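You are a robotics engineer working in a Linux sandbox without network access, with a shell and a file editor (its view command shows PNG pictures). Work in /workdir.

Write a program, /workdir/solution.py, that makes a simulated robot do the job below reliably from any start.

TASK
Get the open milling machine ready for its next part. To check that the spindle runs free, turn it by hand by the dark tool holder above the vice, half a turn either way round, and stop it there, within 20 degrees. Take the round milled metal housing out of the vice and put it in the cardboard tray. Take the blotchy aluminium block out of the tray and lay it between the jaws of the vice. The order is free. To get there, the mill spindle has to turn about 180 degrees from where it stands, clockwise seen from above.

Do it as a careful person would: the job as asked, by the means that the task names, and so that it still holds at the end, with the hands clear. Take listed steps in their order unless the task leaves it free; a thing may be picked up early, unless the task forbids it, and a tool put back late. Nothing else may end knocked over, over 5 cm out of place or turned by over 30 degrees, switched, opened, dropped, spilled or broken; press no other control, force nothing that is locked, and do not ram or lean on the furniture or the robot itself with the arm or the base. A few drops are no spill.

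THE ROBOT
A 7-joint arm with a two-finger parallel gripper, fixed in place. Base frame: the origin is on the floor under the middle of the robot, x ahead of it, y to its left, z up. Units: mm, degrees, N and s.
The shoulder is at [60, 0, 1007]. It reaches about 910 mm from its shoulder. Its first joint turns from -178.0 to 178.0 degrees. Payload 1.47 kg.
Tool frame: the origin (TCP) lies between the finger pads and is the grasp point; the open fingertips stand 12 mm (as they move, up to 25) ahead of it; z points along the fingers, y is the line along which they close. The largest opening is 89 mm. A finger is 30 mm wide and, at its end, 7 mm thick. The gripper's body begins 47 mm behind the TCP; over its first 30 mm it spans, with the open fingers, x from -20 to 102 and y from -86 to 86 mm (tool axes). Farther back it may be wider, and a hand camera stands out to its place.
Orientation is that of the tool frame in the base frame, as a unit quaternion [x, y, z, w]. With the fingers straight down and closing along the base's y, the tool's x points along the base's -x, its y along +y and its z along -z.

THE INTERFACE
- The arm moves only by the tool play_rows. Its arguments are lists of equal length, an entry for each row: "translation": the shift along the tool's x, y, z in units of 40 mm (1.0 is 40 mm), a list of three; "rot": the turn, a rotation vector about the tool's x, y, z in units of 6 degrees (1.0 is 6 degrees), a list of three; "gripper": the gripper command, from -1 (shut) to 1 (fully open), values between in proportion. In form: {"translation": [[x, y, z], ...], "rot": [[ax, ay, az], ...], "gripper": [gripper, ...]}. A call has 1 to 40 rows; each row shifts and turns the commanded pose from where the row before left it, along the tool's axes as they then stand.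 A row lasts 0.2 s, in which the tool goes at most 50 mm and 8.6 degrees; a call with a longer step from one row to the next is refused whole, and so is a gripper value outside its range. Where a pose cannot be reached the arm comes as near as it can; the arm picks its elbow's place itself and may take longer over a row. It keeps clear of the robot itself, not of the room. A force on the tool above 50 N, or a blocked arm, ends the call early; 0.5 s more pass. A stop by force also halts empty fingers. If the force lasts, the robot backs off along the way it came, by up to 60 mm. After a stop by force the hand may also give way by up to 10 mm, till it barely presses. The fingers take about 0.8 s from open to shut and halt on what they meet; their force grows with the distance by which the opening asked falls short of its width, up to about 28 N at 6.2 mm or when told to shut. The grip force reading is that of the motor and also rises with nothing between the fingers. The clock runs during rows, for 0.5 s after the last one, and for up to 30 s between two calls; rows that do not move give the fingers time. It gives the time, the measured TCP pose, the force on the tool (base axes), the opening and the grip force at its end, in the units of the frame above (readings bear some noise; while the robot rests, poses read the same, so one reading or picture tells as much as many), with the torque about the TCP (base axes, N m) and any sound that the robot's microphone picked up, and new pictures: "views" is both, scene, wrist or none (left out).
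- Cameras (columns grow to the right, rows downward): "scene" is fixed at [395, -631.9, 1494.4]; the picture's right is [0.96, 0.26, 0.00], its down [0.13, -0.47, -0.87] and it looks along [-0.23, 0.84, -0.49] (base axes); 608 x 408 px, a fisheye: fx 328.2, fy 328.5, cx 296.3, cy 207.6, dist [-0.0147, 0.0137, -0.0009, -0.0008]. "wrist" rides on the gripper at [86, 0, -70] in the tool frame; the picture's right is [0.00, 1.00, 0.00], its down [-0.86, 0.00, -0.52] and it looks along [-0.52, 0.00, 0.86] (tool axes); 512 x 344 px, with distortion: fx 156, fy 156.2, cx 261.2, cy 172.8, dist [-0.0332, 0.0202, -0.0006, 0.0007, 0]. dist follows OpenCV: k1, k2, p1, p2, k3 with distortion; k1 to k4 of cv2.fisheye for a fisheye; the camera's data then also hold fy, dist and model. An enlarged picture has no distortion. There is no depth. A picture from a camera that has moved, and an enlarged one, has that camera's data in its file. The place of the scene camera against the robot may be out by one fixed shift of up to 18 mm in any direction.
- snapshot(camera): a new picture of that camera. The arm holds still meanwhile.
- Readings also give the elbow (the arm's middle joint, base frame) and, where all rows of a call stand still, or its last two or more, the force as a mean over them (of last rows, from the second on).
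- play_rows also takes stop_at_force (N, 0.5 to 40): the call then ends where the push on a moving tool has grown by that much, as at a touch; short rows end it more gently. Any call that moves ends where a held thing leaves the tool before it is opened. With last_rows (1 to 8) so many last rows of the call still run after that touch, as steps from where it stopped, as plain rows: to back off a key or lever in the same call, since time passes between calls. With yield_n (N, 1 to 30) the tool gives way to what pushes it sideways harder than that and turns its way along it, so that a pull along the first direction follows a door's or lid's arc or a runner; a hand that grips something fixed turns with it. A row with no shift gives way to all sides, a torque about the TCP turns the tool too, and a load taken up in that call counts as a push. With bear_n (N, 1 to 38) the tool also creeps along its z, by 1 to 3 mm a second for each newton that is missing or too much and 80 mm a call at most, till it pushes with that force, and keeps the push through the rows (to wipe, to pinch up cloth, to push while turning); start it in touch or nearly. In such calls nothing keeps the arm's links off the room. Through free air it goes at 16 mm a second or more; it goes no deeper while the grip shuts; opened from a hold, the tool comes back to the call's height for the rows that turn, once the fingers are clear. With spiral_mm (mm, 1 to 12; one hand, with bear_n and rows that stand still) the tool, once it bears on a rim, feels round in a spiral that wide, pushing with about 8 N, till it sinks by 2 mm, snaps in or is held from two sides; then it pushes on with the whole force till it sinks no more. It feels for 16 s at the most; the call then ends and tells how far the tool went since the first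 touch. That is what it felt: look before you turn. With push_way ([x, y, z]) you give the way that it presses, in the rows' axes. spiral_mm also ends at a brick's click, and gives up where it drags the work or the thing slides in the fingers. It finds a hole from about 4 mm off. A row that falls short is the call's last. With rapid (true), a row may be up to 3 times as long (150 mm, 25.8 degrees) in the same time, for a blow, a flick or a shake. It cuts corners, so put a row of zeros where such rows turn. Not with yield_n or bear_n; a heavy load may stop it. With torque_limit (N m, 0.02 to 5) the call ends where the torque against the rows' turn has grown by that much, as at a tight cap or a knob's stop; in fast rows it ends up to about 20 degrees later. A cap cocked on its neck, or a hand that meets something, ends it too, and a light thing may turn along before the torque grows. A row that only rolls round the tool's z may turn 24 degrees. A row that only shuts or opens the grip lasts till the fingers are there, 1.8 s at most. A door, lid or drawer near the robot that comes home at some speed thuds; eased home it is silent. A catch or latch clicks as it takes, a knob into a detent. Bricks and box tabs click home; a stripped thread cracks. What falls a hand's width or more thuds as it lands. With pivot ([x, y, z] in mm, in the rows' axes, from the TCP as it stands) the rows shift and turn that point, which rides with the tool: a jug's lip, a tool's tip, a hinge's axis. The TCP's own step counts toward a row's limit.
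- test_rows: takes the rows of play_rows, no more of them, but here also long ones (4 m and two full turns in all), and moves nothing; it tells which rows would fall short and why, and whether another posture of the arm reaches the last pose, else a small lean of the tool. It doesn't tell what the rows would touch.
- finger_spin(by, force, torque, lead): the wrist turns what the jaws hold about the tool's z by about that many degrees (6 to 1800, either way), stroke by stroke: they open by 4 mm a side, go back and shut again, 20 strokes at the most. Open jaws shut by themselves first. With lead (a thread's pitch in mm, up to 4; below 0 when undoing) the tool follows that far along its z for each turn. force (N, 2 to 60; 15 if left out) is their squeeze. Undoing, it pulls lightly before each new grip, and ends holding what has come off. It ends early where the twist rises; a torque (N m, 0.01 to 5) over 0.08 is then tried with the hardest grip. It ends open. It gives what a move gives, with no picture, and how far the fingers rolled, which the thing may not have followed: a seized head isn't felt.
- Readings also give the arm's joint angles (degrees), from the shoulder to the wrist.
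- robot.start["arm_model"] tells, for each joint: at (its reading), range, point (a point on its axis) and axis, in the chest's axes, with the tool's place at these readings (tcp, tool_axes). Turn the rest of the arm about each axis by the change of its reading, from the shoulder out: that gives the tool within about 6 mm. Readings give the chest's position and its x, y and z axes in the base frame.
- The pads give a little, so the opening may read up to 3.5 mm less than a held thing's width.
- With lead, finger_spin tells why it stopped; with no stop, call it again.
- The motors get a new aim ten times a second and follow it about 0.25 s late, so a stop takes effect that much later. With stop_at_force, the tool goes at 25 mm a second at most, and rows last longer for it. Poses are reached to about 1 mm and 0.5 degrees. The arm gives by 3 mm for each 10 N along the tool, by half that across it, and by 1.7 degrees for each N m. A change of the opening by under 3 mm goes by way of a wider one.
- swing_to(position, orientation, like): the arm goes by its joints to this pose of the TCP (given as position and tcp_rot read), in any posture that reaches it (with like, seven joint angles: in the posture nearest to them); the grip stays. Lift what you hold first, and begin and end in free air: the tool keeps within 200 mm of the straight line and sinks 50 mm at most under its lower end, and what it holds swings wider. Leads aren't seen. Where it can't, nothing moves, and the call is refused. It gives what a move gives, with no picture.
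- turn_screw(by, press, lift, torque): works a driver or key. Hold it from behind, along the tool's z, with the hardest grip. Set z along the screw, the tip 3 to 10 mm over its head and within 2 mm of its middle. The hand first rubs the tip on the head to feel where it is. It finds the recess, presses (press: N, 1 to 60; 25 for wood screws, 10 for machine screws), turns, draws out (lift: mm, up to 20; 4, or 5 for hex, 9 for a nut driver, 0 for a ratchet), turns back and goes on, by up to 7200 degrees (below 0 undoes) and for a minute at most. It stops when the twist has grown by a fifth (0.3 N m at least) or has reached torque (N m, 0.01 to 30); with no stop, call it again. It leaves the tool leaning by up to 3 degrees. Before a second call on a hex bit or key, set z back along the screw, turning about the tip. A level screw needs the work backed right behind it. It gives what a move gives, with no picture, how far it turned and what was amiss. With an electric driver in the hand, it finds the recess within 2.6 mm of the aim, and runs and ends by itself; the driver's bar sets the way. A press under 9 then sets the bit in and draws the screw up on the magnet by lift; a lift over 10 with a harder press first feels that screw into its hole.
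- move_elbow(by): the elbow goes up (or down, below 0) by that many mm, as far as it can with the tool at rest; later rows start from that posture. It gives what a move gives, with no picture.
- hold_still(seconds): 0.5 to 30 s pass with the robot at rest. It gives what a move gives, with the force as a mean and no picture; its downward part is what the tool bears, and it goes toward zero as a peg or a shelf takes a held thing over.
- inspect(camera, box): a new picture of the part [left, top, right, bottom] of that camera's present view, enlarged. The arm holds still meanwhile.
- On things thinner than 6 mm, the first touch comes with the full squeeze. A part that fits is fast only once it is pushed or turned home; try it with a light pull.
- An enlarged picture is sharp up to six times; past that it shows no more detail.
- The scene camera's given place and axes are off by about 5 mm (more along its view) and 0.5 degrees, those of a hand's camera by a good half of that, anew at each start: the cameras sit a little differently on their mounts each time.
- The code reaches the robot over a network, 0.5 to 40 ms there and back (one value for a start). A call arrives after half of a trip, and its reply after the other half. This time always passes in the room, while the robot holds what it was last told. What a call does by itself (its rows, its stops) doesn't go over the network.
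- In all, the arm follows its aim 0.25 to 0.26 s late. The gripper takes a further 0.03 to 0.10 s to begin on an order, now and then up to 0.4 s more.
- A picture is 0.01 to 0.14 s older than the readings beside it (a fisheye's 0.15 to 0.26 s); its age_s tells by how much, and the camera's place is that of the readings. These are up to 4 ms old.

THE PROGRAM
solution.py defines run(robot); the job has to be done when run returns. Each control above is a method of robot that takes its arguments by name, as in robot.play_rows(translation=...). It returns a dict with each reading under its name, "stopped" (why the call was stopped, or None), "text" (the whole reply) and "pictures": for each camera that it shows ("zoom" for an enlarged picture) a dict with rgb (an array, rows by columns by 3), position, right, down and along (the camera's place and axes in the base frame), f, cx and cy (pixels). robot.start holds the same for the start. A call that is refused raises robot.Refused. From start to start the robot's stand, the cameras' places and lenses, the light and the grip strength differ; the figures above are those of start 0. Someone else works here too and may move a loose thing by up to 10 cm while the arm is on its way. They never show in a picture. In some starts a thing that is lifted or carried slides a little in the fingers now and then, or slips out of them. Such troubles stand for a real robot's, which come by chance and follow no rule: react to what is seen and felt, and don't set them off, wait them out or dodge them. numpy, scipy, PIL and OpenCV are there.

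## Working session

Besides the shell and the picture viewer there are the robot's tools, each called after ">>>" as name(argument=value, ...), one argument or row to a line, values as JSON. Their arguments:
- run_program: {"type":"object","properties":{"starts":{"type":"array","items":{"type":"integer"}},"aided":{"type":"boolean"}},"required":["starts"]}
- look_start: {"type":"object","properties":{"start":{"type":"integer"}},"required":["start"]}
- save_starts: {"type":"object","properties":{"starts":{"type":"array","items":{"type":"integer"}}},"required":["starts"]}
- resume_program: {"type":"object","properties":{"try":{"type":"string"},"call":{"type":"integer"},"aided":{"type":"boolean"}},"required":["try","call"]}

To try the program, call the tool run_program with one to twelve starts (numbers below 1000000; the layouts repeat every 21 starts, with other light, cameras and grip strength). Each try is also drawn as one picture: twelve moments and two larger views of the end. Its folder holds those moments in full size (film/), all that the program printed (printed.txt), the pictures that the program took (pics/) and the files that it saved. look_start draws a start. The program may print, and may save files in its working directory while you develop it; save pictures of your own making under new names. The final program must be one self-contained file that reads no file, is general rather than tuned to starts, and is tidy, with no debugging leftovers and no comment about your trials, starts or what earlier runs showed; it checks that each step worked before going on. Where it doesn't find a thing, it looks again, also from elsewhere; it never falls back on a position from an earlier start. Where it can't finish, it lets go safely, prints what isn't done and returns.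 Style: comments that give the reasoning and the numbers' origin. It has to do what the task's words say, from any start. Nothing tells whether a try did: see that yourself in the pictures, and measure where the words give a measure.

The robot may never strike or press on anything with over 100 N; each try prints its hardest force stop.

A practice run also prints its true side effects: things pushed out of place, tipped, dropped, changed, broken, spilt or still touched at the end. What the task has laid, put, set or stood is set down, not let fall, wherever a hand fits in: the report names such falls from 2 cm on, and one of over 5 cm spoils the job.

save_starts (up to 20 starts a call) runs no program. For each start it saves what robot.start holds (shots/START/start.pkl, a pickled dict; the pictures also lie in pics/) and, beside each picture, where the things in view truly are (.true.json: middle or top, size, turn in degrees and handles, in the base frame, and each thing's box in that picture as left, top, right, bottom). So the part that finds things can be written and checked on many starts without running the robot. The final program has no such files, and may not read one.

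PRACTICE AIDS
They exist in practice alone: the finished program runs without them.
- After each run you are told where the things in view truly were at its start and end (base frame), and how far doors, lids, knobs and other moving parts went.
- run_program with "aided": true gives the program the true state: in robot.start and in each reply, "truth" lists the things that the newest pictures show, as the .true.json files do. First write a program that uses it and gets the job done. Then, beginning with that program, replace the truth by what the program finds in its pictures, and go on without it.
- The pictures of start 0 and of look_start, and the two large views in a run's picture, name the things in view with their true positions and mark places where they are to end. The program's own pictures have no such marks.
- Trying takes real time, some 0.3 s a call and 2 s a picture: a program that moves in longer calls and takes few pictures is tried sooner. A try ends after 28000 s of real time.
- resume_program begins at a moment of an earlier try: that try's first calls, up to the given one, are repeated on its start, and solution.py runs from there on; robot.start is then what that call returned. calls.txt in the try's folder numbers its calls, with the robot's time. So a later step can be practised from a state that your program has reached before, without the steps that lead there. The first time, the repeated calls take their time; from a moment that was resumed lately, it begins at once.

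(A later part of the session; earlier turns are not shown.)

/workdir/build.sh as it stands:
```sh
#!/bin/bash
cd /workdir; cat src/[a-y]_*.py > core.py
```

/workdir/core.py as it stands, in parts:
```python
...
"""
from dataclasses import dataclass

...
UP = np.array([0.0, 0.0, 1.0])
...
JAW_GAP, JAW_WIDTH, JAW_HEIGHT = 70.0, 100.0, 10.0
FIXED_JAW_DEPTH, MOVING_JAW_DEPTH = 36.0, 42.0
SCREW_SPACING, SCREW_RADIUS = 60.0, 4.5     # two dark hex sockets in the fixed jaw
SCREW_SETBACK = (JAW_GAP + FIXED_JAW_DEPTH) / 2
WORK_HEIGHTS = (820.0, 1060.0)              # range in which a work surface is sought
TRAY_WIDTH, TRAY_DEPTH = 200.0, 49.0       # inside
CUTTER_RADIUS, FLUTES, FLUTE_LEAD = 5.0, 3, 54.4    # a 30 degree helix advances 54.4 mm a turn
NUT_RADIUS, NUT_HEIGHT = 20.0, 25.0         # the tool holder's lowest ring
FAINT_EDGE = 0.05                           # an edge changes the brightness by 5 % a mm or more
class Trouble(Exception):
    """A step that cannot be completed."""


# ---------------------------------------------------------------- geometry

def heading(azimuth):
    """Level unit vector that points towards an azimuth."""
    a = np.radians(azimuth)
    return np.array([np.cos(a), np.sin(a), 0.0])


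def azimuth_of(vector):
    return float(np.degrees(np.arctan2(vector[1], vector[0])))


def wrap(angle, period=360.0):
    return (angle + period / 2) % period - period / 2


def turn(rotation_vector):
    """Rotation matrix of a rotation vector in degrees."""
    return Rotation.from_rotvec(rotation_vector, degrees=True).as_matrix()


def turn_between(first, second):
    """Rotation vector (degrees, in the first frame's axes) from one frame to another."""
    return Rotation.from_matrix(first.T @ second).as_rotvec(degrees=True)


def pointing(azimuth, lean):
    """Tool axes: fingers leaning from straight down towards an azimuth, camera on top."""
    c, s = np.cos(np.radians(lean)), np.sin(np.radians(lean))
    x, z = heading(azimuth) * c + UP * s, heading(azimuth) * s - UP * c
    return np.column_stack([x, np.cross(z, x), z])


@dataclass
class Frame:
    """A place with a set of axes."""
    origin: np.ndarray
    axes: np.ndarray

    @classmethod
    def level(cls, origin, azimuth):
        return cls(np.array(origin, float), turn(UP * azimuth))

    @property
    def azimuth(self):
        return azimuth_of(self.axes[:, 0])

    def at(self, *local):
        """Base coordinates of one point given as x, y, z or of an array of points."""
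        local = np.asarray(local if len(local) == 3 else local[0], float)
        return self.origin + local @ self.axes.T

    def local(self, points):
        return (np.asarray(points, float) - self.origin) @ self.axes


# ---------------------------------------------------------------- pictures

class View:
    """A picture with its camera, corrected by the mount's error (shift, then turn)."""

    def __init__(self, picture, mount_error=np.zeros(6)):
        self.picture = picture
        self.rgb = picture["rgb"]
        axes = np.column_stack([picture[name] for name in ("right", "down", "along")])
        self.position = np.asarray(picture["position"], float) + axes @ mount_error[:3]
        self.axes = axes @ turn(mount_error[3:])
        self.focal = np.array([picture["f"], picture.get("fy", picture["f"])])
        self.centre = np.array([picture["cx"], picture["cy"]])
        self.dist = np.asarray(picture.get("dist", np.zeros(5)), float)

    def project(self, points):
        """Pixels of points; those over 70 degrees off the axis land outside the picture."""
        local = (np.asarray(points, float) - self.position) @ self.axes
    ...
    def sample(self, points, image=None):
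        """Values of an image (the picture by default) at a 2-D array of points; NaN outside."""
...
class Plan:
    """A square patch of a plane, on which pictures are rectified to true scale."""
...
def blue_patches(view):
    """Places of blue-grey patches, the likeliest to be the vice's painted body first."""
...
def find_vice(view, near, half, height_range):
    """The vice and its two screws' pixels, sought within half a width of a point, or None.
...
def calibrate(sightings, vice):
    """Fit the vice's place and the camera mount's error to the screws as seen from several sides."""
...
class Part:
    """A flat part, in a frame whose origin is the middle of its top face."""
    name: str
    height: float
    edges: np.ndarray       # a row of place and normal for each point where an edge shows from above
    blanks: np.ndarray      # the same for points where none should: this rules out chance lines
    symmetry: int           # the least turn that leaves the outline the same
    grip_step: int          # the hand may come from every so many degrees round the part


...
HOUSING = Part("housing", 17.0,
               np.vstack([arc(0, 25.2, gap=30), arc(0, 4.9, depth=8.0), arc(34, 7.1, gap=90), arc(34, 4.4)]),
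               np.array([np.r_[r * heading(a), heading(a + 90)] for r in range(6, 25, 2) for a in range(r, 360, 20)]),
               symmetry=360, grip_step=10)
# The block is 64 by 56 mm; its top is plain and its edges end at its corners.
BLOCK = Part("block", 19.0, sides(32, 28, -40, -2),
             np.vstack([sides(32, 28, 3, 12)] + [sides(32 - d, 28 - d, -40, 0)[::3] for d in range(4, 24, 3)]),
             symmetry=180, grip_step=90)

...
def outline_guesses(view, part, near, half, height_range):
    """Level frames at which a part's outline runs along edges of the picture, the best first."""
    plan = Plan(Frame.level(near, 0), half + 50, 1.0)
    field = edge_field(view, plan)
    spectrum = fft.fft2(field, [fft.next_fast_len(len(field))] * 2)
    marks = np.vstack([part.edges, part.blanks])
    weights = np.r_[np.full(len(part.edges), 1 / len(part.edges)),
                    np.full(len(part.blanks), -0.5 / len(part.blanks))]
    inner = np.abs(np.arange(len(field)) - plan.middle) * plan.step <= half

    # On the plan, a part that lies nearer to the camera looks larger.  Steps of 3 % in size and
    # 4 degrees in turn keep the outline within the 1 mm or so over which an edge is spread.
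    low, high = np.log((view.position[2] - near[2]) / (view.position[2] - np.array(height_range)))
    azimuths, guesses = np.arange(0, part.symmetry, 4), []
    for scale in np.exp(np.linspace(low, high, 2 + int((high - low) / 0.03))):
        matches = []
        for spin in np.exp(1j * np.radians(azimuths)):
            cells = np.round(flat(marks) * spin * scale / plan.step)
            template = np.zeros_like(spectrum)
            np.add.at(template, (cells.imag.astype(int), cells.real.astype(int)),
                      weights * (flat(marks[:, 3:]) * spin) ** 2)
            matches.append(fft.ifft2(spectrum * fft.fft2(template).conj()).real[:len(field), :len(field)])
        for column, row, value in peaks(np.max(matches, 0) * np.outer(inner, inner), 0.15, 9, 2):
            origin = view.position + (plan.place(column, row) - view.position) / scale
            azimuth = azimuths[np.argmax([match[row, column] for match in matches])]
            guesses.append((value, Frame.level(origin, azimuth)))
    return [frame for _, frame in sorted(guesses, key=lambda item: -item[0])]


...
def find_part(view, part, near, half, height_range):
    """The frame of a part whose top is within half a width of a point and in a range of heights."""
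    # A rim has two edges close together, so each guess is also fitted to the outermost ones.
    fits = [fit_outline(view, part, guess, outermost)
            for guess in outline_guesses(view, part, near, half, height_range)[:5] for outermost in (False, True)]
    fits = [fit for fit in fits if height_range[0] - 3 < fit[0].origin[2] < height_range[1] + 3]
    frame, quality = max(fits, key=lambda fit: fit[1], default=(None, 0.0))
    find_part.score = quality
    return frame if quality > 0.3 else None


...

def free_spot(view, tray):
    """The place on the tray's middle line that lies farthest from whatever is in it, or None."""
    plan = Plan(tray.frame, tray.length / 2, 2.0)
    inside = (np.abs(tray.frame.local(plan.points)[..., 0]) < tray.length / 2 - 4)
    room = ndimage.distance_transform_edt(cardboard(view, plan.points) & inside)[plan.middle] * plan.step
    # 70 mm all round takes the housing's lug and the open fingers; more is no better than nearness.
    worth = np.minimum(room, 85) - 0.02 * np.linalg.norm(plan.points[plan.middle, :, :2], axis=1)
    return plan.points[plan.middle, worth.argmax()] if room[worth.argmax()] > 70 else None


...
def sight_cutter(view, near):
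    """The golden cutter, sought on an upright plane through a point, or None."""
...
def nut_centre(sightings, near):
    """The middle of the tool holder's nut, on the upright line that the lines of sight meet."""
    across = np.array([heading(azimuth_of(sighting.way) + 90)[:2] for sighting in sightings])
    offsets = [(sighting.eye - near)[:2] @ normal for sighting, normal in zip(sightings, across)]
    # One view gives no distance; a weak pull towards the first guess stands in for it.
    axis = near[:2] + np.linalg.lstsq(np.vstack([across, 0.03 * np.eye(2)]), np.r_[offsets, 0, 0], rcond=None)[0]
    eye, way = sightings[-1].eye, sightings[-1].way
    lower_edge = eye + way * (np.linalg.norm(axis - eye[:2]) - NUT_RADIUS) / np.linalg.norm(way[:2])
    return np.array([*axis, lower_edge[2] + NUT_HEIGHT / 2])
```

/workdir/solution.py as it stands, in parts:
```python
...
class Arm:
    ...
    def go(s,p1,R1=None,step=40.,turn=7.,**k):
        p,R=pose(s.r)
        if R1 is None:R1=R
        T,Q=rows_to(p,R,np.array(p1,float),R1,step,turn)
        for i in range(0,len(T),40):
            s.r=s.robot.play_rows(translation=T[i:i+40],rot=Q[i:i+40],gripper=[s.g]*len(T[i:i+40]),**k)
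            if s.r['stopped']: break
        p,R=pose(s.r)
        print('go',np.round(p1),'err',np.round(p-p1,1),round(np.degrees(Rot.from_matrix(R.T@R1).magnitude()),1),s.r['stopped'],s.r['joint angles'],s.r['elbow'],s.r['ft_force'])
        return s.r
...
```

```bash
cd /workdir && python3 - <<'EOF'
p='/workdir/src/d_other.py'; s=open(p).read()
a=s.index('@dataclass\nclass Tray'); b=s.index('def free_spot')
s=s[:a]+'''@dataclass
class Tray:
    frame: Frame            # origin in the middle of the floor, first axis along it, away from the robot
    length: float           # as far as it was seen

    def holds(self, point):
        along, across, _ = self.frame.local(point)
        return abs(along) < self.length / 2 and abs(across) < TRAY_WIDTH / 2


def cardboard(view, points):
    """Which of the points show the tray's orange-brown inside."""
    tints = np.nan_to_num(view.sample(points, view.tints()))
    return (tints[..., 0] > 0.42) & (tints[..., 1] > 0.22)


def cardboard_patches(view, height):
    """The places on a level plane covered by the largest cardboard patch and by all of them, or None."""
    plan = Plan(Frame.level([*view.position[:2], height], 0), 2.5 * (view.position[2] - height), 2.0)
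    # Buttons, hoses and reflections of the same colour are narrower than 14 mm or under 80 cm2.
    labels, _ = ndimage.label(ndimage.binary_opening(cardboard(view, plan.points), np.ones((7, 7))))
    areas = np.bincount(labels.ravel(), minlength=2)[1:] * plan.step ** 2
    if areas.max() < 8000:
        return None
    return plan.points[labels == areas.argmax() + 1], plan.points[labels > 0]


def find_tray(view, height):
    """The tray in a view from above it, or None; its known width tells the height of its rim."""
    patches = cardboard_patches(view, height)
    if patches is None:
        return None
    centre, (length, width), azimuth = cv2.minAreaRect(patches[0][:, :2].astype(np.float32))
    if width > length:
        length, width, azimuth = width, length, azimuth + 90
    scale = TRAY_WIDTH / width
    if length < 1.15 * width or not 0.6 < scale < 1.6:
        return None
    # The fingers cut the picture of the floor in two: whatever lies in line belongs to it.
    outward = azimuth_of(centre)
    strip = Frame.level([*centre, height], outward + wrap(azimuth - outward, 180))
    along, across, _ = strip.local(patches[1]).T
    along = along[np.abs(across) < 0.4 * width]
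    rim = view.position + (strip.at((along.min() + along.max()) / 2, 0, 0) - view.position) * scale
    return Tray(Frame(rim - UP * TRAY_DEPTH, strip.axes), np.ptp(along) * scale)


'''+s[b:]
s=s.replace("lower_edge[2] + NUT_HEIGHT / 2])","lower_edge[2] + NUT_GRIP_HEIGHT])")
open(p,'w').write(s)

p='/workdir/src/a_head.py'; s=open(p).read()
s=s.replace("NUT_RADIUS, NUT_HEIGHT = 20.0, 25.0         # the tool holder's lowest ring","NUT_RADIUS, NUT_GRIP_HEIGHT = 20.0, 15.0    # the tool holder's lowest ring, 25 mm high")
s=s.replace('''    """A step that cannot be completed."""
''','''    """A step that cannot be completed."""


class Slipped(Trouble):
    """The part has left the fingers."""
''')
s=s.replace('''        return (np.asarray(points, float) - self.origin) @ self.axes
''','''        return (np.asarray(points, float) - self.origin) @ self.axes

    def moved(self, shift):
        return Frame(self.origin + shift, self.axes)

    def at_height(self, height):
        return self.moved(UP * (height - self.origin[2]))

    def swung(self, centre, angle):
        """The frame turned about the upright line through a point."""
        return Frame(centre + turn(UP * angle) @ (self.origin - centre), turn(UP * angle) @ self.axes)
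''')
s=s.replace("SCREW_SETBACK = (JAW_GAP + FIXED_JAW_DEPTH) / 2","SCREW_SETBACK = 52.0                        # from the middle of the gap")
open(p,'w').write(s)

p='/workdir/src/c_parts.py'; s=open(p).read()
s=s.replace('''    inner = np.abs(np.arange(len(field)) - plan.middle) * plan.step <= half
''','''    inner = np.linalg.norm(plan.points - near, axis=-1) <= half
''').replace("np.outer(inner, inner)","inner")
s=s.replace('''    grip_step: int          # the hand may come from every so many degrees round the part
''','''    least_fit: float        # a fit below this is taken for chance
    grip_step: int          # the hand may come from every so many degrees round the part
    grip_width: float       # the width across which it is best held
''')
s=s.replace("symmetry=360, grip_step=10)","symmetry=360, least_fit=0.68, grip_step=10, grip_width=50.4)")
s=s.replace("symmetry=180, grip_step=90)","symmetry=180, least_fit=0.8, grip_step=90, grip_width=64.0)")
s=s.replace("quality > 0.3","quality > part.least_fit")
open(p,'w').write(s)
EOF
cat > src/e_arm.py <<'EOF'


# ---------------------------------------------------------------- the arm

FULL_OPENING = 89.0
LEAN = 30.0                 # at this lean the camera looks straight down and the wrist clears the cutter
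CAMERA_AHEAD = 39.0         # of the TCP, at that lean
ROW_TIME, ROW_SHIFT, ROW_TURN = 0.2, 40.0, 6.0      # the units of play_rows
# Joints 2 to 6 of two postures in one upright plane: drawn in with the hand hanging, and
# with the hand 370 mm out and leaning.  Both keep the hand low, beneath the spindle's head.
TUCKED, READY = (-50, 0, 130, 0, 100), (-45, 0, 140, 0, 55)


def finger_reach(opening):
    """How far the fingertips stand ahead of the TCP: 12 mm when open, 25 mm when nearly shut."""
    return 25.0 - 13.0 * ((opening - 18.0) / (FULL_OPENING - 18.0)) ** 2


def hand_shape(opening):
    """Points on the hand's surface, in the tool's axes, after the gripper's given sizes."""
    tip = finger_reach(opening)
    fingers = [(x, side * (opening / 2 + thickness), z)
               for z, outer in zip(np.linspace(tip, -47, 12), np.linspace(7, 42, 12))
               for thickness in (0, outer / 2, outer) for x in (-15, -5, 5, 15) for side in (1, -1)]
    body = [(x, y, z) for x in (-20, 40, 102) for y in np.linspace(-86, 86, 9) for z in (-47, -77)]
    wrist = [(*(55 * heading(a)[:2]), z) for a in range(0, 360, 45) for z in range(-100, -340, -30)]
    return np.array(fingers + body + wrist)


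class Arm:
    """Moves the hand along paths, takes its pictures and keeps watch over what it carries."""

    def __init__(self, robot):
        self.robot, self.reading = robot, robot.start
        self.opening, self.carrying = FULL_OPENING, False
        self.chest = Frame(np.array(robot.start["chest position"]), np.array(robot.start["chest axes"]).T)
        self.shoulder = self.chest.at(robot.start["arm_model"]["point"][1])
        self.first_picture, self.mount_error = robot.start["pictures"]["wrist"], np.zeros(6)
        camera = View(self.first_picture)
        self.mount = Frame(self.pose.local(camera.position), self.pose.axes.T @ camera.axes)

    @property
    def pose(self):
        axes = Rotation.from_quat(self.reading["tcp_rot"]).as_matrix()
        return Frame(np.array(self.reading["position"], float), axes)

    @property
    def width(self):
        return self.reading["grip_width"]

    def bearing(self, point):
        return azimuth_of(point - self.shoulder)

    def reaches(self, pose):
        """Whether the wrist, 300 mm up the hand, lies within the 635 mm of upper arm and forearm."""
        return 200 < np.linalg.norm(pose.at(0, 0, -300) - self.shoulder) < 625

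    def swing(self, bearing, posture, roll=0.0):
        """Go by the joints to a posture, so that the rows that follow begin from a known elbow."""
        model, joints = self.robot.start["arm_model"], [bearing, *posture, roll]
        position, axes = np.array(model["tcp"]), np.array(model["tool_axes"]).T
        for angle, at, point, axis in reversed(list(zip(joints, model["at"], model["point"], model["axis"]))):
            rotation = turn(np.array(axis) / np.linalg.norm(axis) * (angle - at))
            position, axes = point + rotation @ (position - point), rotation @ axes
        try:
            self.reading = self.robot.swing_to(
                position=self.chest.at(position).tolist(), like=[float(angle) for angle in joints],
                orientation=Rotation.from_matrix(self.chest.axes @ axes).as_quat().tolist())
        except self.robot.Refused as refusal:
            raise Trouble(f"a swing was refused: {refusal}") from refusal
        if self.reading["stopped"]:
            raise Trouble(f"a swing was stopped: {self.reading['stopped']}")

    def play(self, rows, **options):
        """Run rows of a shift and a turn each; gives why they were stopped, or None."""
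        self.reading = self.robot.play_rows(
            translation=[(shift / ROW_SHIFT).tolist() for shift, _ in rows],
            rot=[(rotation / ROW_TURN).tolist() for _, rotation in rows],
            gripper=[2 * self.opening / FULL_OPENING - 1] * len(rows), **options)
        stopped = self.reading["stopped"]
        if self.carrying and stopped:
            self.reading = self.robot.hold_still(seconds=0.6)      # empty fingers need time to close
        if self.carrying and self.width < 40:                      # either part is 50 mm across or more
            self.carrying = False
            raise Slipped("the part slipped out of the fingers")
        return stopped

    def move(self, *waypoints, speed=200.0, turn_speed=35.0, touch=None):
        """Go straight from one frame to the next.  With touch (N), tells whether something was met."""
        rows, last = [], self.pose
        for goal in waypoints:
            shift, rotation = last.local(goal.origin), turn_between(last.axes, goal.axes)
            seconds = max(np.linalg.norm(shift) / speed, np.linalg.norm(rotation) / turn_speed)
            count = max(1, int(np.ceil(seconds / ROW_TIME)))
            rows += [(shift @ turn(rotation * i / count) / count, rotation / count) for i in range(count)]
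            last = goal
        for first in range(0, len(rows), 40):
            stopped = self.play(rows[first:first + 40], **({"stop_at_force": touch} if touch else {}))
            if stopped and touch:
                return True
            if stopped:
                raise Trouble(f"a move was stopped: {stopped}")
        if np.linalg.norm(self.pose.origin - last.origin) > 10:
            raise Trouble("a move fell short")
        return False

    def grip(self, opening):
        """Set the fingers (0 shuts them with full force) and wait for them; gives their width."""
        self.opening, self.carrying = opening, False
        self.play([(np.zeros(3), np.zeros(3))] * 3)
        return self.width

    def snapshot(self):
        return View(self.robot.snapshot(camera="wrist")["pictures"]["wrist"], self.mount_error)

    def zoom(self, point, half):
        """An enlarged view that reaches at least half a width round a point."""
        pose, size = self.pose, np.array(self.first_picture["rgb"].shape[1::-1])
        camera = View(dict(self.first_picture, position=pose.at(self.mount.origin),
                           **dict(zip(("right", "down", "along"), (pose.axes @ self.mount.axes).T))))
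        depth = max((point - camera.position) @ camera.axes[:, 2], 1.0)
        reach = size * np.clip(half * camera.focal[1] / depth / size[1], 1 / 12, 1 / 2)    # 6 times at most
        middle = np.clip(camera.project(point), reach, size - reach)
        box = [int(edge) for edge in (*(middle - reach), *(middle + reach))]
        return View(self.robot.inspect(camera="wrist", box=box)["pictures"]["zoom"], self.mount_error)
EOF
cat > src/f_job.py <<'EOF'


# ---------------------------------------------------------------- the job

TRAVEL_HEIGHT = 85.0        # of the TCP over the vice's bed: a part clears the bench's things, the hand the cutter
HALF_TURN = 180.0
# The fingers work the holder between these directions, counted from straight into the machine:
# farther left they meet the coolant nozzle, farther right the wrist runs out of travel.
STROKE_FROM, STROKE_TO = 6.0, -24.0
HOLDER_OPENING = 47.0       # clears the 40 mm nut and still passes the nozzle
# Places (in the vice's frame), directions and leans from which the vice's screws are sighted.
VICE_VIEWS = (((-60, -40, 70), 45, 30), ((-70, 30, 70), -35, 30), ((-40, 0, 50), 0, 60), ((-70, 0, 70), 0, 22))


def attempt(step, times):
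    """Run a step until it goes through."""
    for left in reversed(range(times)):
        try:
            return step()
        except Trouble as trouble:
            if not left:
                raise
            print(f"Trying again: {trouble}")


@dataclass
class Grasp:
    pose: Frame
    width: float
    opening: float


class Job:
    def __init__(self, robot):
        self.arm = Arm(robot)
        self.vice = self.nut = self.tray = self.tray_glimpse = self.last_grasp = None
        self.parts = {}         # where each part was last seen lying
        self.turned = 0.0       # clockwise

    # ---- finding the vice and the tray

    def vantages(self):
        """Stay, then roll the camera round the hand, then do the same from a lower place."""
        arm = self.arm
        for lower in (False, True):
            roll = arm.reading["joint angles"][6]
            if lower:
                arm.swing(arm.bearing(arm.pose.origin), TUCKED, roll)
            yield
            step = -np.copysign(70.0, roll)
            while abs(arm.reading["joint angles"][6] + step) < 165:
                arm.move(Frame(arm.pose.origin, arm.pose.axes @ turn(UP * step)))
                yield

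    def survey(self):
        """Get a first sight of the vice and the tray, without leaving the free room near the robot."""
        self.vice = None
        for _ in self.vantages():
            view = self.arm.snapshot()
            patches = cardboard_patches(view, np.mean(WORK_HEIGHTS))
            if patches:
                self.tray_glimpse = patches[0].mean(0)
            for near in [] if self.vice else blue_patches(view)[:3]:
                found = find_vice(self.arm.zoom(near, 160), near, 200, WORK_HEIGHTS)
                if found:
                    self.vice = found[0]
                    break
            if self.vice and self.tray_glimpse is not None:
                return
        if not self.vice:
            raise Trouble("the vice was not found")

    def measure_vice(self):
        """Sight the vice from five sides, which also tells how the camera sits on the hand."""
        arm, sightings = self.arm, []

        def sight():
            top = self.vice.at(-20, 0, JAW_HEIGHT)
            view = arm.zoom(top, 75)
            found = find_vice(view, top, 110, (top[2] - 50, top[2] + 50))
            if found:
                self.vice = found[0]
                sightings.append((view.picture, found[1]))
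            return found

        arm.swing(arm.bearing(arm.pose.origin), TUCKED, arm.reading["joint angles"][6])
        self.get_ready()
        if not sight():
            raise Trouble("the vice was not confirmed from nearer by")
        for place, azimuth, lean in VICE_VIEWS:
            arm.move(Frame(self.vice.at(place), pointing(self.vice.azimuth + azimuth, lean)))
            sight()
        self.get_ready()
        vice, mount_error, misfit = calibrate(sightings, self.vice)
        print('vice', np.round(vice.origin, 1), round(vice.azimuth, 1), len(sightings), round(misfit, 2))
        if len(sightings) < 4 or misfit > 1.0:
            raise Trouble("the sightings of the vice do not agree")
        self.vice, arm.mount_error = vice, mount_error

    def find_bearings(self):
        self.survey()
        self.measure_vice()

    def get_ready(self):
        self.arm.swing(self.arm.bearing(self.vice.origin), READY)

    def look_at_tray(self):
        """Measure the tray from above, where the whole of it shows; gives the view."""
        arm = self.arm
        if self.tray_glimpse is None:
            raise Trouble("the tray was not found")
        for aside in (0, 0, 60, -60, 0):
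            azimuth = self.tray.frame.azimuth if self.tray else arm.bearing(self.tray_glimpse)
            above = Frame.level(self.tray_glimpse, azimuth).at(-90, aside, 0)
            self.travel(Frame(above, pointing(azimuth, LEAN)).at_height(self.travel_height + 60))
            view = arm.snapshot()
            tray = find_tray(view, self.vice.origin[2])
            if tray:
                off_centre = np.linalg.norm((tray.frame.origin - self.tray_glimpse)[:2])
                self.tray, self.tray_glimpse = tray, tray.frame.origin
                if off_centre < 50:
                    print('tray', np.round(self.vice.local(tray.frame.origin)), round(tray.length))
                    return view
            elif patches := cardboard_patches(view, self.vice.origin[2]):
                self.tray_glimpse = patches[0].mean(0)
        raise Trouble("the tray could not be measured")

    # ---- the spindle

    def sight_spindle(self, near, half):
        return sight_cutter(self.arm.zoom(near - UP * 20, half), near)

    def holder_pose(self, azimuth, standoff):
        """The fingers point 20 degrees upward at the nut, so that the camera stays clear of the spindle's nose."""
        return Frame(self.nut - pointing(azimuth, 110)[:, 2] * standoff, pointing(azimuth, 110))

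    def rising_poses(self, point):
        """The way up to a point over the vice, in the arm's own plane so that the wrist does not flip."""
        bearing = self.arm.bearing(point)
        return [Frame(point - heading(bearing) * back - UP * down, pointing(bearing, lean))
                for back, down, lean in ((110, 110, 65), (80, 40, 95))]

    def find_holder(self):
        """Look for the cutter over the vice, then fix its axis from both ends of the stroke."""
        for height in (325, 265, 205):
            near = self.vice.at(0, 0, height)
            self.arm.move(*self.rising_poses(near))
            sightings = [self.sight_spindle(near, 70)]
            if sightings[0]:
                break
        else:
            raise Trouble("the cutter was not found")
        self.nut = nut_centre(sightings, near)
        self.arm.move(self.holder_pose(self.arm.bearing(near), 50))
        for direction in (STROKE_TO, STROKE_FROM):
            self.arm.move(self.holder_pose(self.vice.azimuth + direction, 50))
            sightings.append(self.sight_spindle(self.nut, 45))
            if not sightings[-1]:
                raise Trouble("the cutter was lost from view")
            self.nut = nut_centre(sightings, near)
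        print('nut', np.round(self.vice.local(self.nut), 1))

    def swing_round_nut(self, angle):
        """Turn the hand about the spindle's axis; gives how far it really went."""
        start, count = self.arm.pose, int(abs(angle) / 3.9) + 1
        self.arm.move(*(start.swung(self.nut, angle * (i + 1) / count) for i in range(count)))
        return wrap(azimuth_of(self.arm.pose.axes[:, 1]) - azimuth_of(start.axes[:, 1]))

    def work_holder(self):
        """Turn the nut stroke by stroke.  The hand's own turn is the measure, the flutes are the check."""
        arm, start = self.arm, self.holder_pose(self.vice.azimuth + STROKE_FROM, 14)
        if arm.move(start, touch=10):
            raise Trouble("the fingers touched something beside the tool holder")
        before, seen = self.sight_spindle(self.nut, 35), self.turned
        for _ in range(12):
            if HALF_TURN - self.turned < 4:
                print(f"The spindle has turned {self.turned:.0f} degrees.", round(seen))
                return
            if abs(arm.grip(0) - 2 * NUT_RADIUS) > 4:
                raise Trouble("the fingers did not close on the tool holder")
            stroke = -self.swing_round_nut(-min(STROKE_FROM - STROKE_TO, HALF_TURN - self.turned))
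            self.turned += stroke
            arm.grip(HOLDER_OPENING)
            self.swing_round_nut(stroke)
            after = self.sight_spindle(self.nut, 35)
            seen += wrap(before.turn - after.turn, 360 / FLUTES) if before and after else stroke
            before = after
            if self.turned - seen > 22:     # the flutes are good to 15 degrees: the fingers have slid
                self.turned = seen
        raise Trouble("the spindle does not follow the hand")

    def turn_spindle(self):
        arm = self.arm
        arm.grip(HOLDER_OPENING)
        self.nut = None
        try:
            self.find_holder()
            self.work_holder()
        finally:
            arm.grip(HOLDER_OPENING)
            if self.nut is not None:
                arm.move(self.holder_pose(azimuth_of(arm.pose.axes[:, 2]), 50),
                         self.holder_pose(arm.bearing(self.nut), 50), *self.rising_poses(self.nut)[::-1])
            self.get_ready()

    # ---- getting about

    @property
    def travel_height(self):
        return self.vice.origin[2] + TRAVEL_HEIGHT

    def travel(self, goal):
        """Go to a pose by way of the travel height."""
        arm = self.arm
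        start, end = arm.pose.at_height(self.travel_height), goal.at_height(self.travel_height)
        if np.linalg.norm(start.origin - end.origin) < 20 and arm.pose.origin[2] > self.travel_height - 5:
            arm.move(goal)
            return
        sweep = wrap(arm.bearing(end.origin) - arm.bearing(start.origin))
        rotation, count, path = turn_between(start.axes, end.axes), int(abs(sweep) / 12) + 1, [start]
        for t in np.arange(1, count + 1) / count:
            # The chord runs too near the shoulder and the arc about it too near the machine's door.
            chord = (1 - t) * start.origin + t * end.origin
            curve = ((1 - t) * start.swung(arm.shoulder, t * sweep).origin
                     + t * end.swung(arm.shoulder, (t - 1) * sweep).origin)
            path.append(Frame(0.4 * chord + 0.6 * curve, start.axes @ turn(t * rotation)))
        arm.move(*path, goal, speed=150.0 if arm.carrying else 200.0)

    def obstacles(self, but=None):
        """What the hand must keep off, as a frame and two opposite corners for each box."""
        gap, side = JAW_GAP / 2, JAW_WIDTH / 2
        boxes = [(self.vice, (-gap - FIXED_JAW_DEPTH, -side, 0), (-gap, side, JAW_HEIGHT)),
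                 (self.vice, (gap, -side, 0), (gap + MOVING_JAW_DEPTH, side, JAW_HEIGHT)),
                 (self.vice, (-75, -side, -70), (150, side, 0)),        # its body and screw
                 (self.vice, (-40, -78, -70), (55, 78, -45))]           # its clamps
        if self.nut is not None:
            spindle = Frame(self.nut, self.vice.axes)
            boxes += [(spindle, (-8, -8, -58), (8, 8, 0)), (spindle, (-30, -30, -15), (30, 30, 150))]
        if self.tray:
            x, y, floor = self.tray.length / 2, TRAY_WIDTH / 2, self.tray.frame
            boxes += [(floor, (-x, -y, -20), (x, y, 0)),
                      (floor, (-x, y, 0), (x, y + 40, TRAY_DEPTH)), (floor, (-x, -y - 40, 0), (x, -y, TRAY_DEPTH)),
                      (floor, (x, -y, 0), (x + 40, y, TRAY_DEPTH)), (floor, (-x - 40, -y, 0), (-x, y, TRAY_DEPTH))]
        for part in (HOUSING, BLOCK):
            if part is not but and part.name in self.parts:
                outline = part.edges[:, :3]
                boxes.append((self.parts[part.name], outline.min(0) - UP * part.height, outline.max(0)))
        return boxes

    def clearance(self, pose, shape, but=None):
        points = pose.at(shape)
        gaps = [np.maximum(0, np.maximum(low - frame.local(points), frame.local(points) - high))
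                for frame, low, high in self.obstacles(but)]
        return np.linalg.norm(gaps, axis=-1).min()

    # ---- finding and taking a part

    def look_down_on(self, point):
        """Bring the camera over a point, or as near to that as the spindle and the arm's reach allow."""
        bearing = self.arm.bearing(point)
        pose = Frame(point - heading(bearing) * CAMERA_AHEAD, pointing(bearing, LEAN)).at_height(self.travel_height)
        for back in range(0, 200, 20):
            nearer = pose.moved(-heading(bearing) * back)
            if self.arm.reaches(nearer) and self.clearance(nearer, hand_shape(FULL_OPENING)) > 15:
                self.travel(nearer)
                return True
        return False

    def search(self, part, point):
        """Find a part at or about a point, looking from several places."""
        self.parts.pop(part.name, None)
        if self.tray and self.tray.holds(point):
            # Only the tray's own floor is searched: blocks of the same kind are stacked beside it.
            self.look_at_tray()
            floor, last = self.tray.frame, self.tray.length / 2 - 80
            places = [floor.at(np.clip(floor.local(point)[0] + along, -last, last), 0, 0)
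                      for along in (0, -100, 100, -200, 200, 50, -50)]
            heights = floor.origin[2] + part.height + np.array([-10, 30])
        else:
            bed = Frame(point, self.vice.axes).at_height(self.vice.origin[2])
            places = [bed.at(x, y, 0) for x, y in ((0, 0), (0, -90), (0, 90), (-90, 0), (90, 0), (-30, -30))]
            heights = bed.origin[2] + part.height + np.array([-80, 25])     # from the table to the jaws' tops
        for place in places:
            if not self.look_down_on(place):
                continue
            top = place + UP * part.height
            found = (find_part(self.arm.zoom(top, 75), part, top, 35, (top[2] - 10, top[2] + 15))
                     or find_part(self.arm.zoom(top, 135), part, top, 100, heights))
            if found:
                self.parts[part.name] = found
                print('found', part.name, np.round(self.vice.local(found.origin), 1), round(found.azimuth - self.vice.azimuth), round(find_part.score, 2))
                return found
        raise Trouble(f"the {part.name} was not found")

    def grasps(self, part, frame):
        """Ways of taking a part, each with a cost; the fingertips end 3.5 mm over what it lies on."""
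        bearing = self.arm.bearing(frame.origin)
        for azimuth in frame.azimuth + np.arange(0, 360, part.grip_step):
            approach, axes = Frame.level(frame.origin, azimuth), pointing(azimuth, LEAN)
            along, across, _ = approach.local(frame.at(part.edges[:, :3])).T
            across = across[np.abs(along) < 22]                 # what comes between the fingers
            width, middle = np.ptp(across), (across.min() + across.max()) / 2
            cost = abs(wrap(azimuth - bearing)) + 5 * abs(width - part.grip_width)
            if abs(wrap(azimuth - bearing)) > 85:
                continue
            for lift, ahead, margin in product((0, 2, 4, 7), (0, 6, -6, 12), (9.0, 4.5)):
                # The pads bear 3 mm ahead of the TCP; the lowest corner of a finger sets the height.
                corner = axes @ [-15, 0, finger_reach(width)]
                place = approach.at(ahead - 3, middle, 3.5 + lift - part.height - corner[2])
                yield (cost + 10 * lift + 6 * abs(ahead) + 8 * (9 - margin),
                       Grasp(Frame(place, axes), width, min(width + 2 * margin, FULL_OPENING)))

    def plan_grasp(self, part, frame):
        for _, grasp in sorted(self.grasps(part, frame), key=lambda item: item[0]):
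            shape = np.vstack([hand_shape(grasp.opening), hand_shape(grasp.width)])
            if self.arm.reaches(grasp.pose) and self.clearance(grasp.pose, shape, but=part) > 2.0:
                return grasp
        raise Trouble(f"the fingers have no room round the {part.name}")

    def pick(self, part, frame):
        arm, grasp = self.arm, self.plan_grasp(part, frame)
        arm.opening = grasp.opening
        self.travel(grasp.pose.moved(UP * 40))
        # A last look from close by: it is sharper, and shows if the part has been moved meanwhile.
        again = find_part(arm.zoom(frame.origin, 55), part, frame.origin, 12, frame.origin[2] + np.array([-10, 10]))
        if not again:
            raise Trouble(f"the {part.name} is no longer where it was seen")
        grasp = self.plan_grasp(part, again)
        arm.opening = grasp.opening
        arm.move(grasp.pose.moved(UP * 25))
        if arm.move(grasp.pose, touch=8) and arm.pose.origin[2] > grasp.pose.origin[2] + 5:
            raise Trouble(f"the fingers touched something on their way to the {part.name}")
        if not part.grip_width - 15 < arm.grip(0) < grasp.width + 4:
            raise Trouble(f"the fingers did not close on the {part.name}")
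        print('grasp', np.round(self.vice.local(arm.pose.origin), 1), round(azimuth_of(arm.pose.axes[:, 0]) - self.vice.azimuth), round(grasp.width), arm.width, round(find_part.score, 2))
        self.last_grasp, arm.carrying = Grasp(arm.pose, arm.width, grasp.opening), True
        self.in_hand = Frame(arm.pose.local(again.origin), arm.pose.axes.T @ again.axes)
        del self.parts[part.name]
        arm.move(arm.pose.moved(UP * 30), speed=50.0)
        arm.move(arm.pose.at_height(self.travel_height), speed=100.0)

    # ---- setting a part down

    def lower(self, pose):
        """Bring the part down gently on to where it should rest; gives how much higher it was stopped."""
        self.travel(pose.moved(UP * 25))
        if not self.arm.move(pose.moved(-UP * 15), speed=15.0, touch=4):
            raise Trouble("nothing was felt under the part")
        return self.arm.pose.origin[2] - pose.origin[2]

    def release(self):
        self.arm.grip(min(self.arm.width + 16, FULL_OPENING))
        self.arm.move(self.arm.pose.moved(UP * 30), speed=100.0)

    def resting_pose(self, part, place, axes):
        """The tool's pose at which the part's middle is over a place and its lowest edge at that height."""
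        underside = self.in_hand.at(np.vstack([[0, 0, 0], part.edges[:, :3] * [1, 1, 0]]) - UP * part.height) @ axes.T
        return Frame(place - [*underside[0, :2], underside[:, 2].min()], axes)

    def put_in_tray(self, part):
        spot = free_spot(self.look_at_tray(), self.tray)
        if spot is None:
            raise Trouble("there is no free place in the tray")
        early = self.lower(self.resting_pose(part, spot, pointing(self.tray.frame.azimuth, LEAN)))
        print('tray touch', round(early, 1))
        self.release()

    def measure_in_hand(self, part):
        """See how the part sits in the fingers now, over the dark table: the jaws' glare would hide its edges."""
        arm, axes = self.arm, pointing(self.vice.azimuth, LEAN)
        for x, y in ((-10, -110), (-50, -140), (-10, 110)):
            self.travel(Frame(self.vice.at(x, y, TRAVEL_HEIGHT), axes))
            top = arm.pose.at(self.in_hand.origin)
            found = find_part(arm.zoom(top, 55), part, top, 22, top[2] + np.array([-18, 8]))
            print('in hand', found and np.round(self.vice.local(found.origin) - self.vice.local(top), 1), round(find_part.score, 2))
            if found:
                self.in_hand = Frame(arm.pose.local(found.origin), arm.pose.axes.T @ found.axes)
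                return

    def put_in_vice(self, part):
        def lay():
            self.measure_in_hand(part)
            # Square the part to the jaws and level it, as far as the hand can lean under the spindle.
            held = Frame(np.zeros(3), pointing(self.vice.azimuth, LEAN) @ self.in_hand.axes)
            skew = wrap(held.azimuth - self.vice.azimuth, 90)
            pitch = np.degrees(np.arcsin(held.axes[:, 2] @ self.vice.axes[:, 0]))
            axes = pointing(self.vice.azimuth - skew, LEAN + np.clip(pitch, -5, 15))
            early = self.lower(self.resting_pose(part, self.vice.origin, axes))
            print('vice touch', round(early, 1), round(skew, 1), round(pitch, 1))
            if early > 0.6 * JAW_HEIGHT:
                raise Trouble(f"the {part.name} came down on a jaw")

        for left in (2, 1, 0):
            try:
                lay()
                break
            except Trouble:
                if not (left and self.arm.carrying):
                    raise
        self.release()

    def lies_in_tray(self, part, frame):
        return self.tray.holds(frame.origin) and self.tray.frame.local(frame.origin)[2] < part.height + 10

    def lies_in_vice(self, part, frame):
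        along, across, _ = self.vice.local(frame.at(part.edges[:, :3])).T
        return (np.abs(along).max() < JAW_GAP / 2 + 2 and np.abs(across).max() < JAW_WIDTH / 2 + 2
                and abs(self.vice.local(frame.origin)[2] - part.height) < 0.5 * JAW_HEIGHT)

    def let_go(self):
        """Empty the hand and lift it clear; a part is set down where it was taken up."""
        arm = self.arm
        if arm.carrying:
            try:
                self.lower(self.last_grasp.pose)
            except Slipped:
                pass
        if arm.width > 10:
            self.release()
        arm.move(arm.pose.at_height(max(self.travel_height, arm.pose.origin[2])), speed=100.0)
        arm.grip(FULL_OPENING)

    def transfer(self, part, point, put, in_place):
        """Find a part, move it, and look that it lies right; after a mishap, start from where it then is."""
        set_down = False
        for _ in range(8):
            self.arm.opening = FULL_OPENING
            frame = self.search(part, point)
            if set_down and in_place(part, frame):
                return
            point, set_down = frame.origin, False
            try:
                self.pick(part, frame)
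                put(part)
                point, set_down = self.arm.pose.origin, True
            except Trouble as trouble:
                print(f"Trying again: {trouble}")
                if isinstance(trouble, Slipped):
                    point = self.arm.pose.origin
                self.let_go()
        raise Trouble(f"the {part.name} could not be moved")

    def swap_parts(self):
        self.transfer(HOUSING, self.vice.origin, self.put_in_tray, self.lies_in_tray)
        self.to_do.remove("housing")
        self.transfer(BLOCK, self.tray.frame.origin, self.put_in_vice, self.lies_in_vice)
        self.to_do.remove("block")


def run(robot):
    job = Job(robot)
    job.to_do = ["spindle", "housing", "block"]
    attempt(job.find_bearings, 3)
    attempt(job.turn_spindle, 3)
    job.swap_parts()
    job.get_ready()
    print('done', job.arm.reading['time'])
EOF
sed -i 's/^from dataclasses import dataclass/from dataclasses import dataclass\nfrom itertools import product/' src/a_head.py; ./build.sh; cp core.py solution.py; python3 -c "import solution"
```

```text
(no output)
```

>>> run_program(
  starts=[0],
)

```text
start 0: the program ran to its end; ended at 142 s after 100 calls; force stops 0; side effects: none; picture: runs/014_start0/film.png
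truly, at the start (base frame, mm): mill spindle middle [431.0, 361.0, 1273.0], turned to 0.0 degrees (shut 0.0, open 360.0); milled metal housing middle [426.0, 355.0, 944.0], turned -135.0 degrees; cardboard tray middle [218.0, -491.0, 886.0], turned -136.0 degrees; tarnished aluminium block middle [197.0, -469.0, 873.0], turned -135.0 degrees; machine vice top [431.0, 361.0, 930.0], turned -135.0 degrees; screen console middle [292.0, -166.0, 902.0], turned -135.0 degrees; console run button middle [276.0, -290.0, 940.0], slid to -0.0 (shut 0.0, open 2.0)
truly, at the end (base frame, mm): mill spindle middle [431.0, 361.0, 1272.0], turned to 178.5 degrees (shut 0.0, open 360.0); milled metal housing middle [277.0, -547.0, 871.0], turned 135.0 degrees; cardboard tray middle [218.0, -491.0, 886.0], turned -136.0 degrees; tarnished aluminium block middle [432.0, 360.0, 940.0], turned -45.0 degrees; machine vice top [431.0, 361.0, 930.0], turned -135.0 degrees; vice jaw middle [470.0, 399.0, 935.0], slid to 0.0 (shut 0.0, open 19.0); vice valve middle [-57.0, 438.0, 1070.0], turned to 0.0 degrees (shut 0.0, open 90.0)
truly, parts that move: mill spindle turns from 0 (shut) to 360 (open) degrees: 0 at the start, -0.2 to 178.5 on the way, 178.5 at the end; console run button slides from 0 (shut) to 2 (open) mm: -0 at the start, -0 to -0 on the way, -0 at the end; vice jaw slides from 0 (shut) to 19 (open) mm: 0 at the start, 0 to 0 on the way, 0 at the end; spindle head slides from 0 (shut) to 250 (open) mm: 0 at the start, 0 to 0.9 on the way, 0.9 at the end; vice valve turns from 0 (shut) to 90 (open) degrees: 0 at the start, 0 to 0 on the way, 0 at the end
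vice [431.8 361.3 928.7] 45.0 5 0.19
nut [-5.000e-01  3.000e-01  3.268e+02]
The spindle has turned 180 degrees. 178
found housing [ 1.1 -0.2 22. ] -181 0.93
grasp [-1.   0.5 37.5] -1 50 51.0 0.95
tray [-753. -479.  -65.] 298
tray touch -1.5
tray [-753. -449.  -63.] 367
found housing [-751.6 -541.3  -48.7] 90 0.99
tray [-753. -445.  -61.] 365
found block [-752.1 -422.   -48.5] 0 0.97
grasp [-752.9 -417.3  -32.5] -90 64 63.7 0.96
in hand [ 1.1 -0.7  0.4] 0.86
vice touch 1.3 0.2 2.3
found block [-0.3 -0.8 19.8] 90 0.91
done 141.9
```

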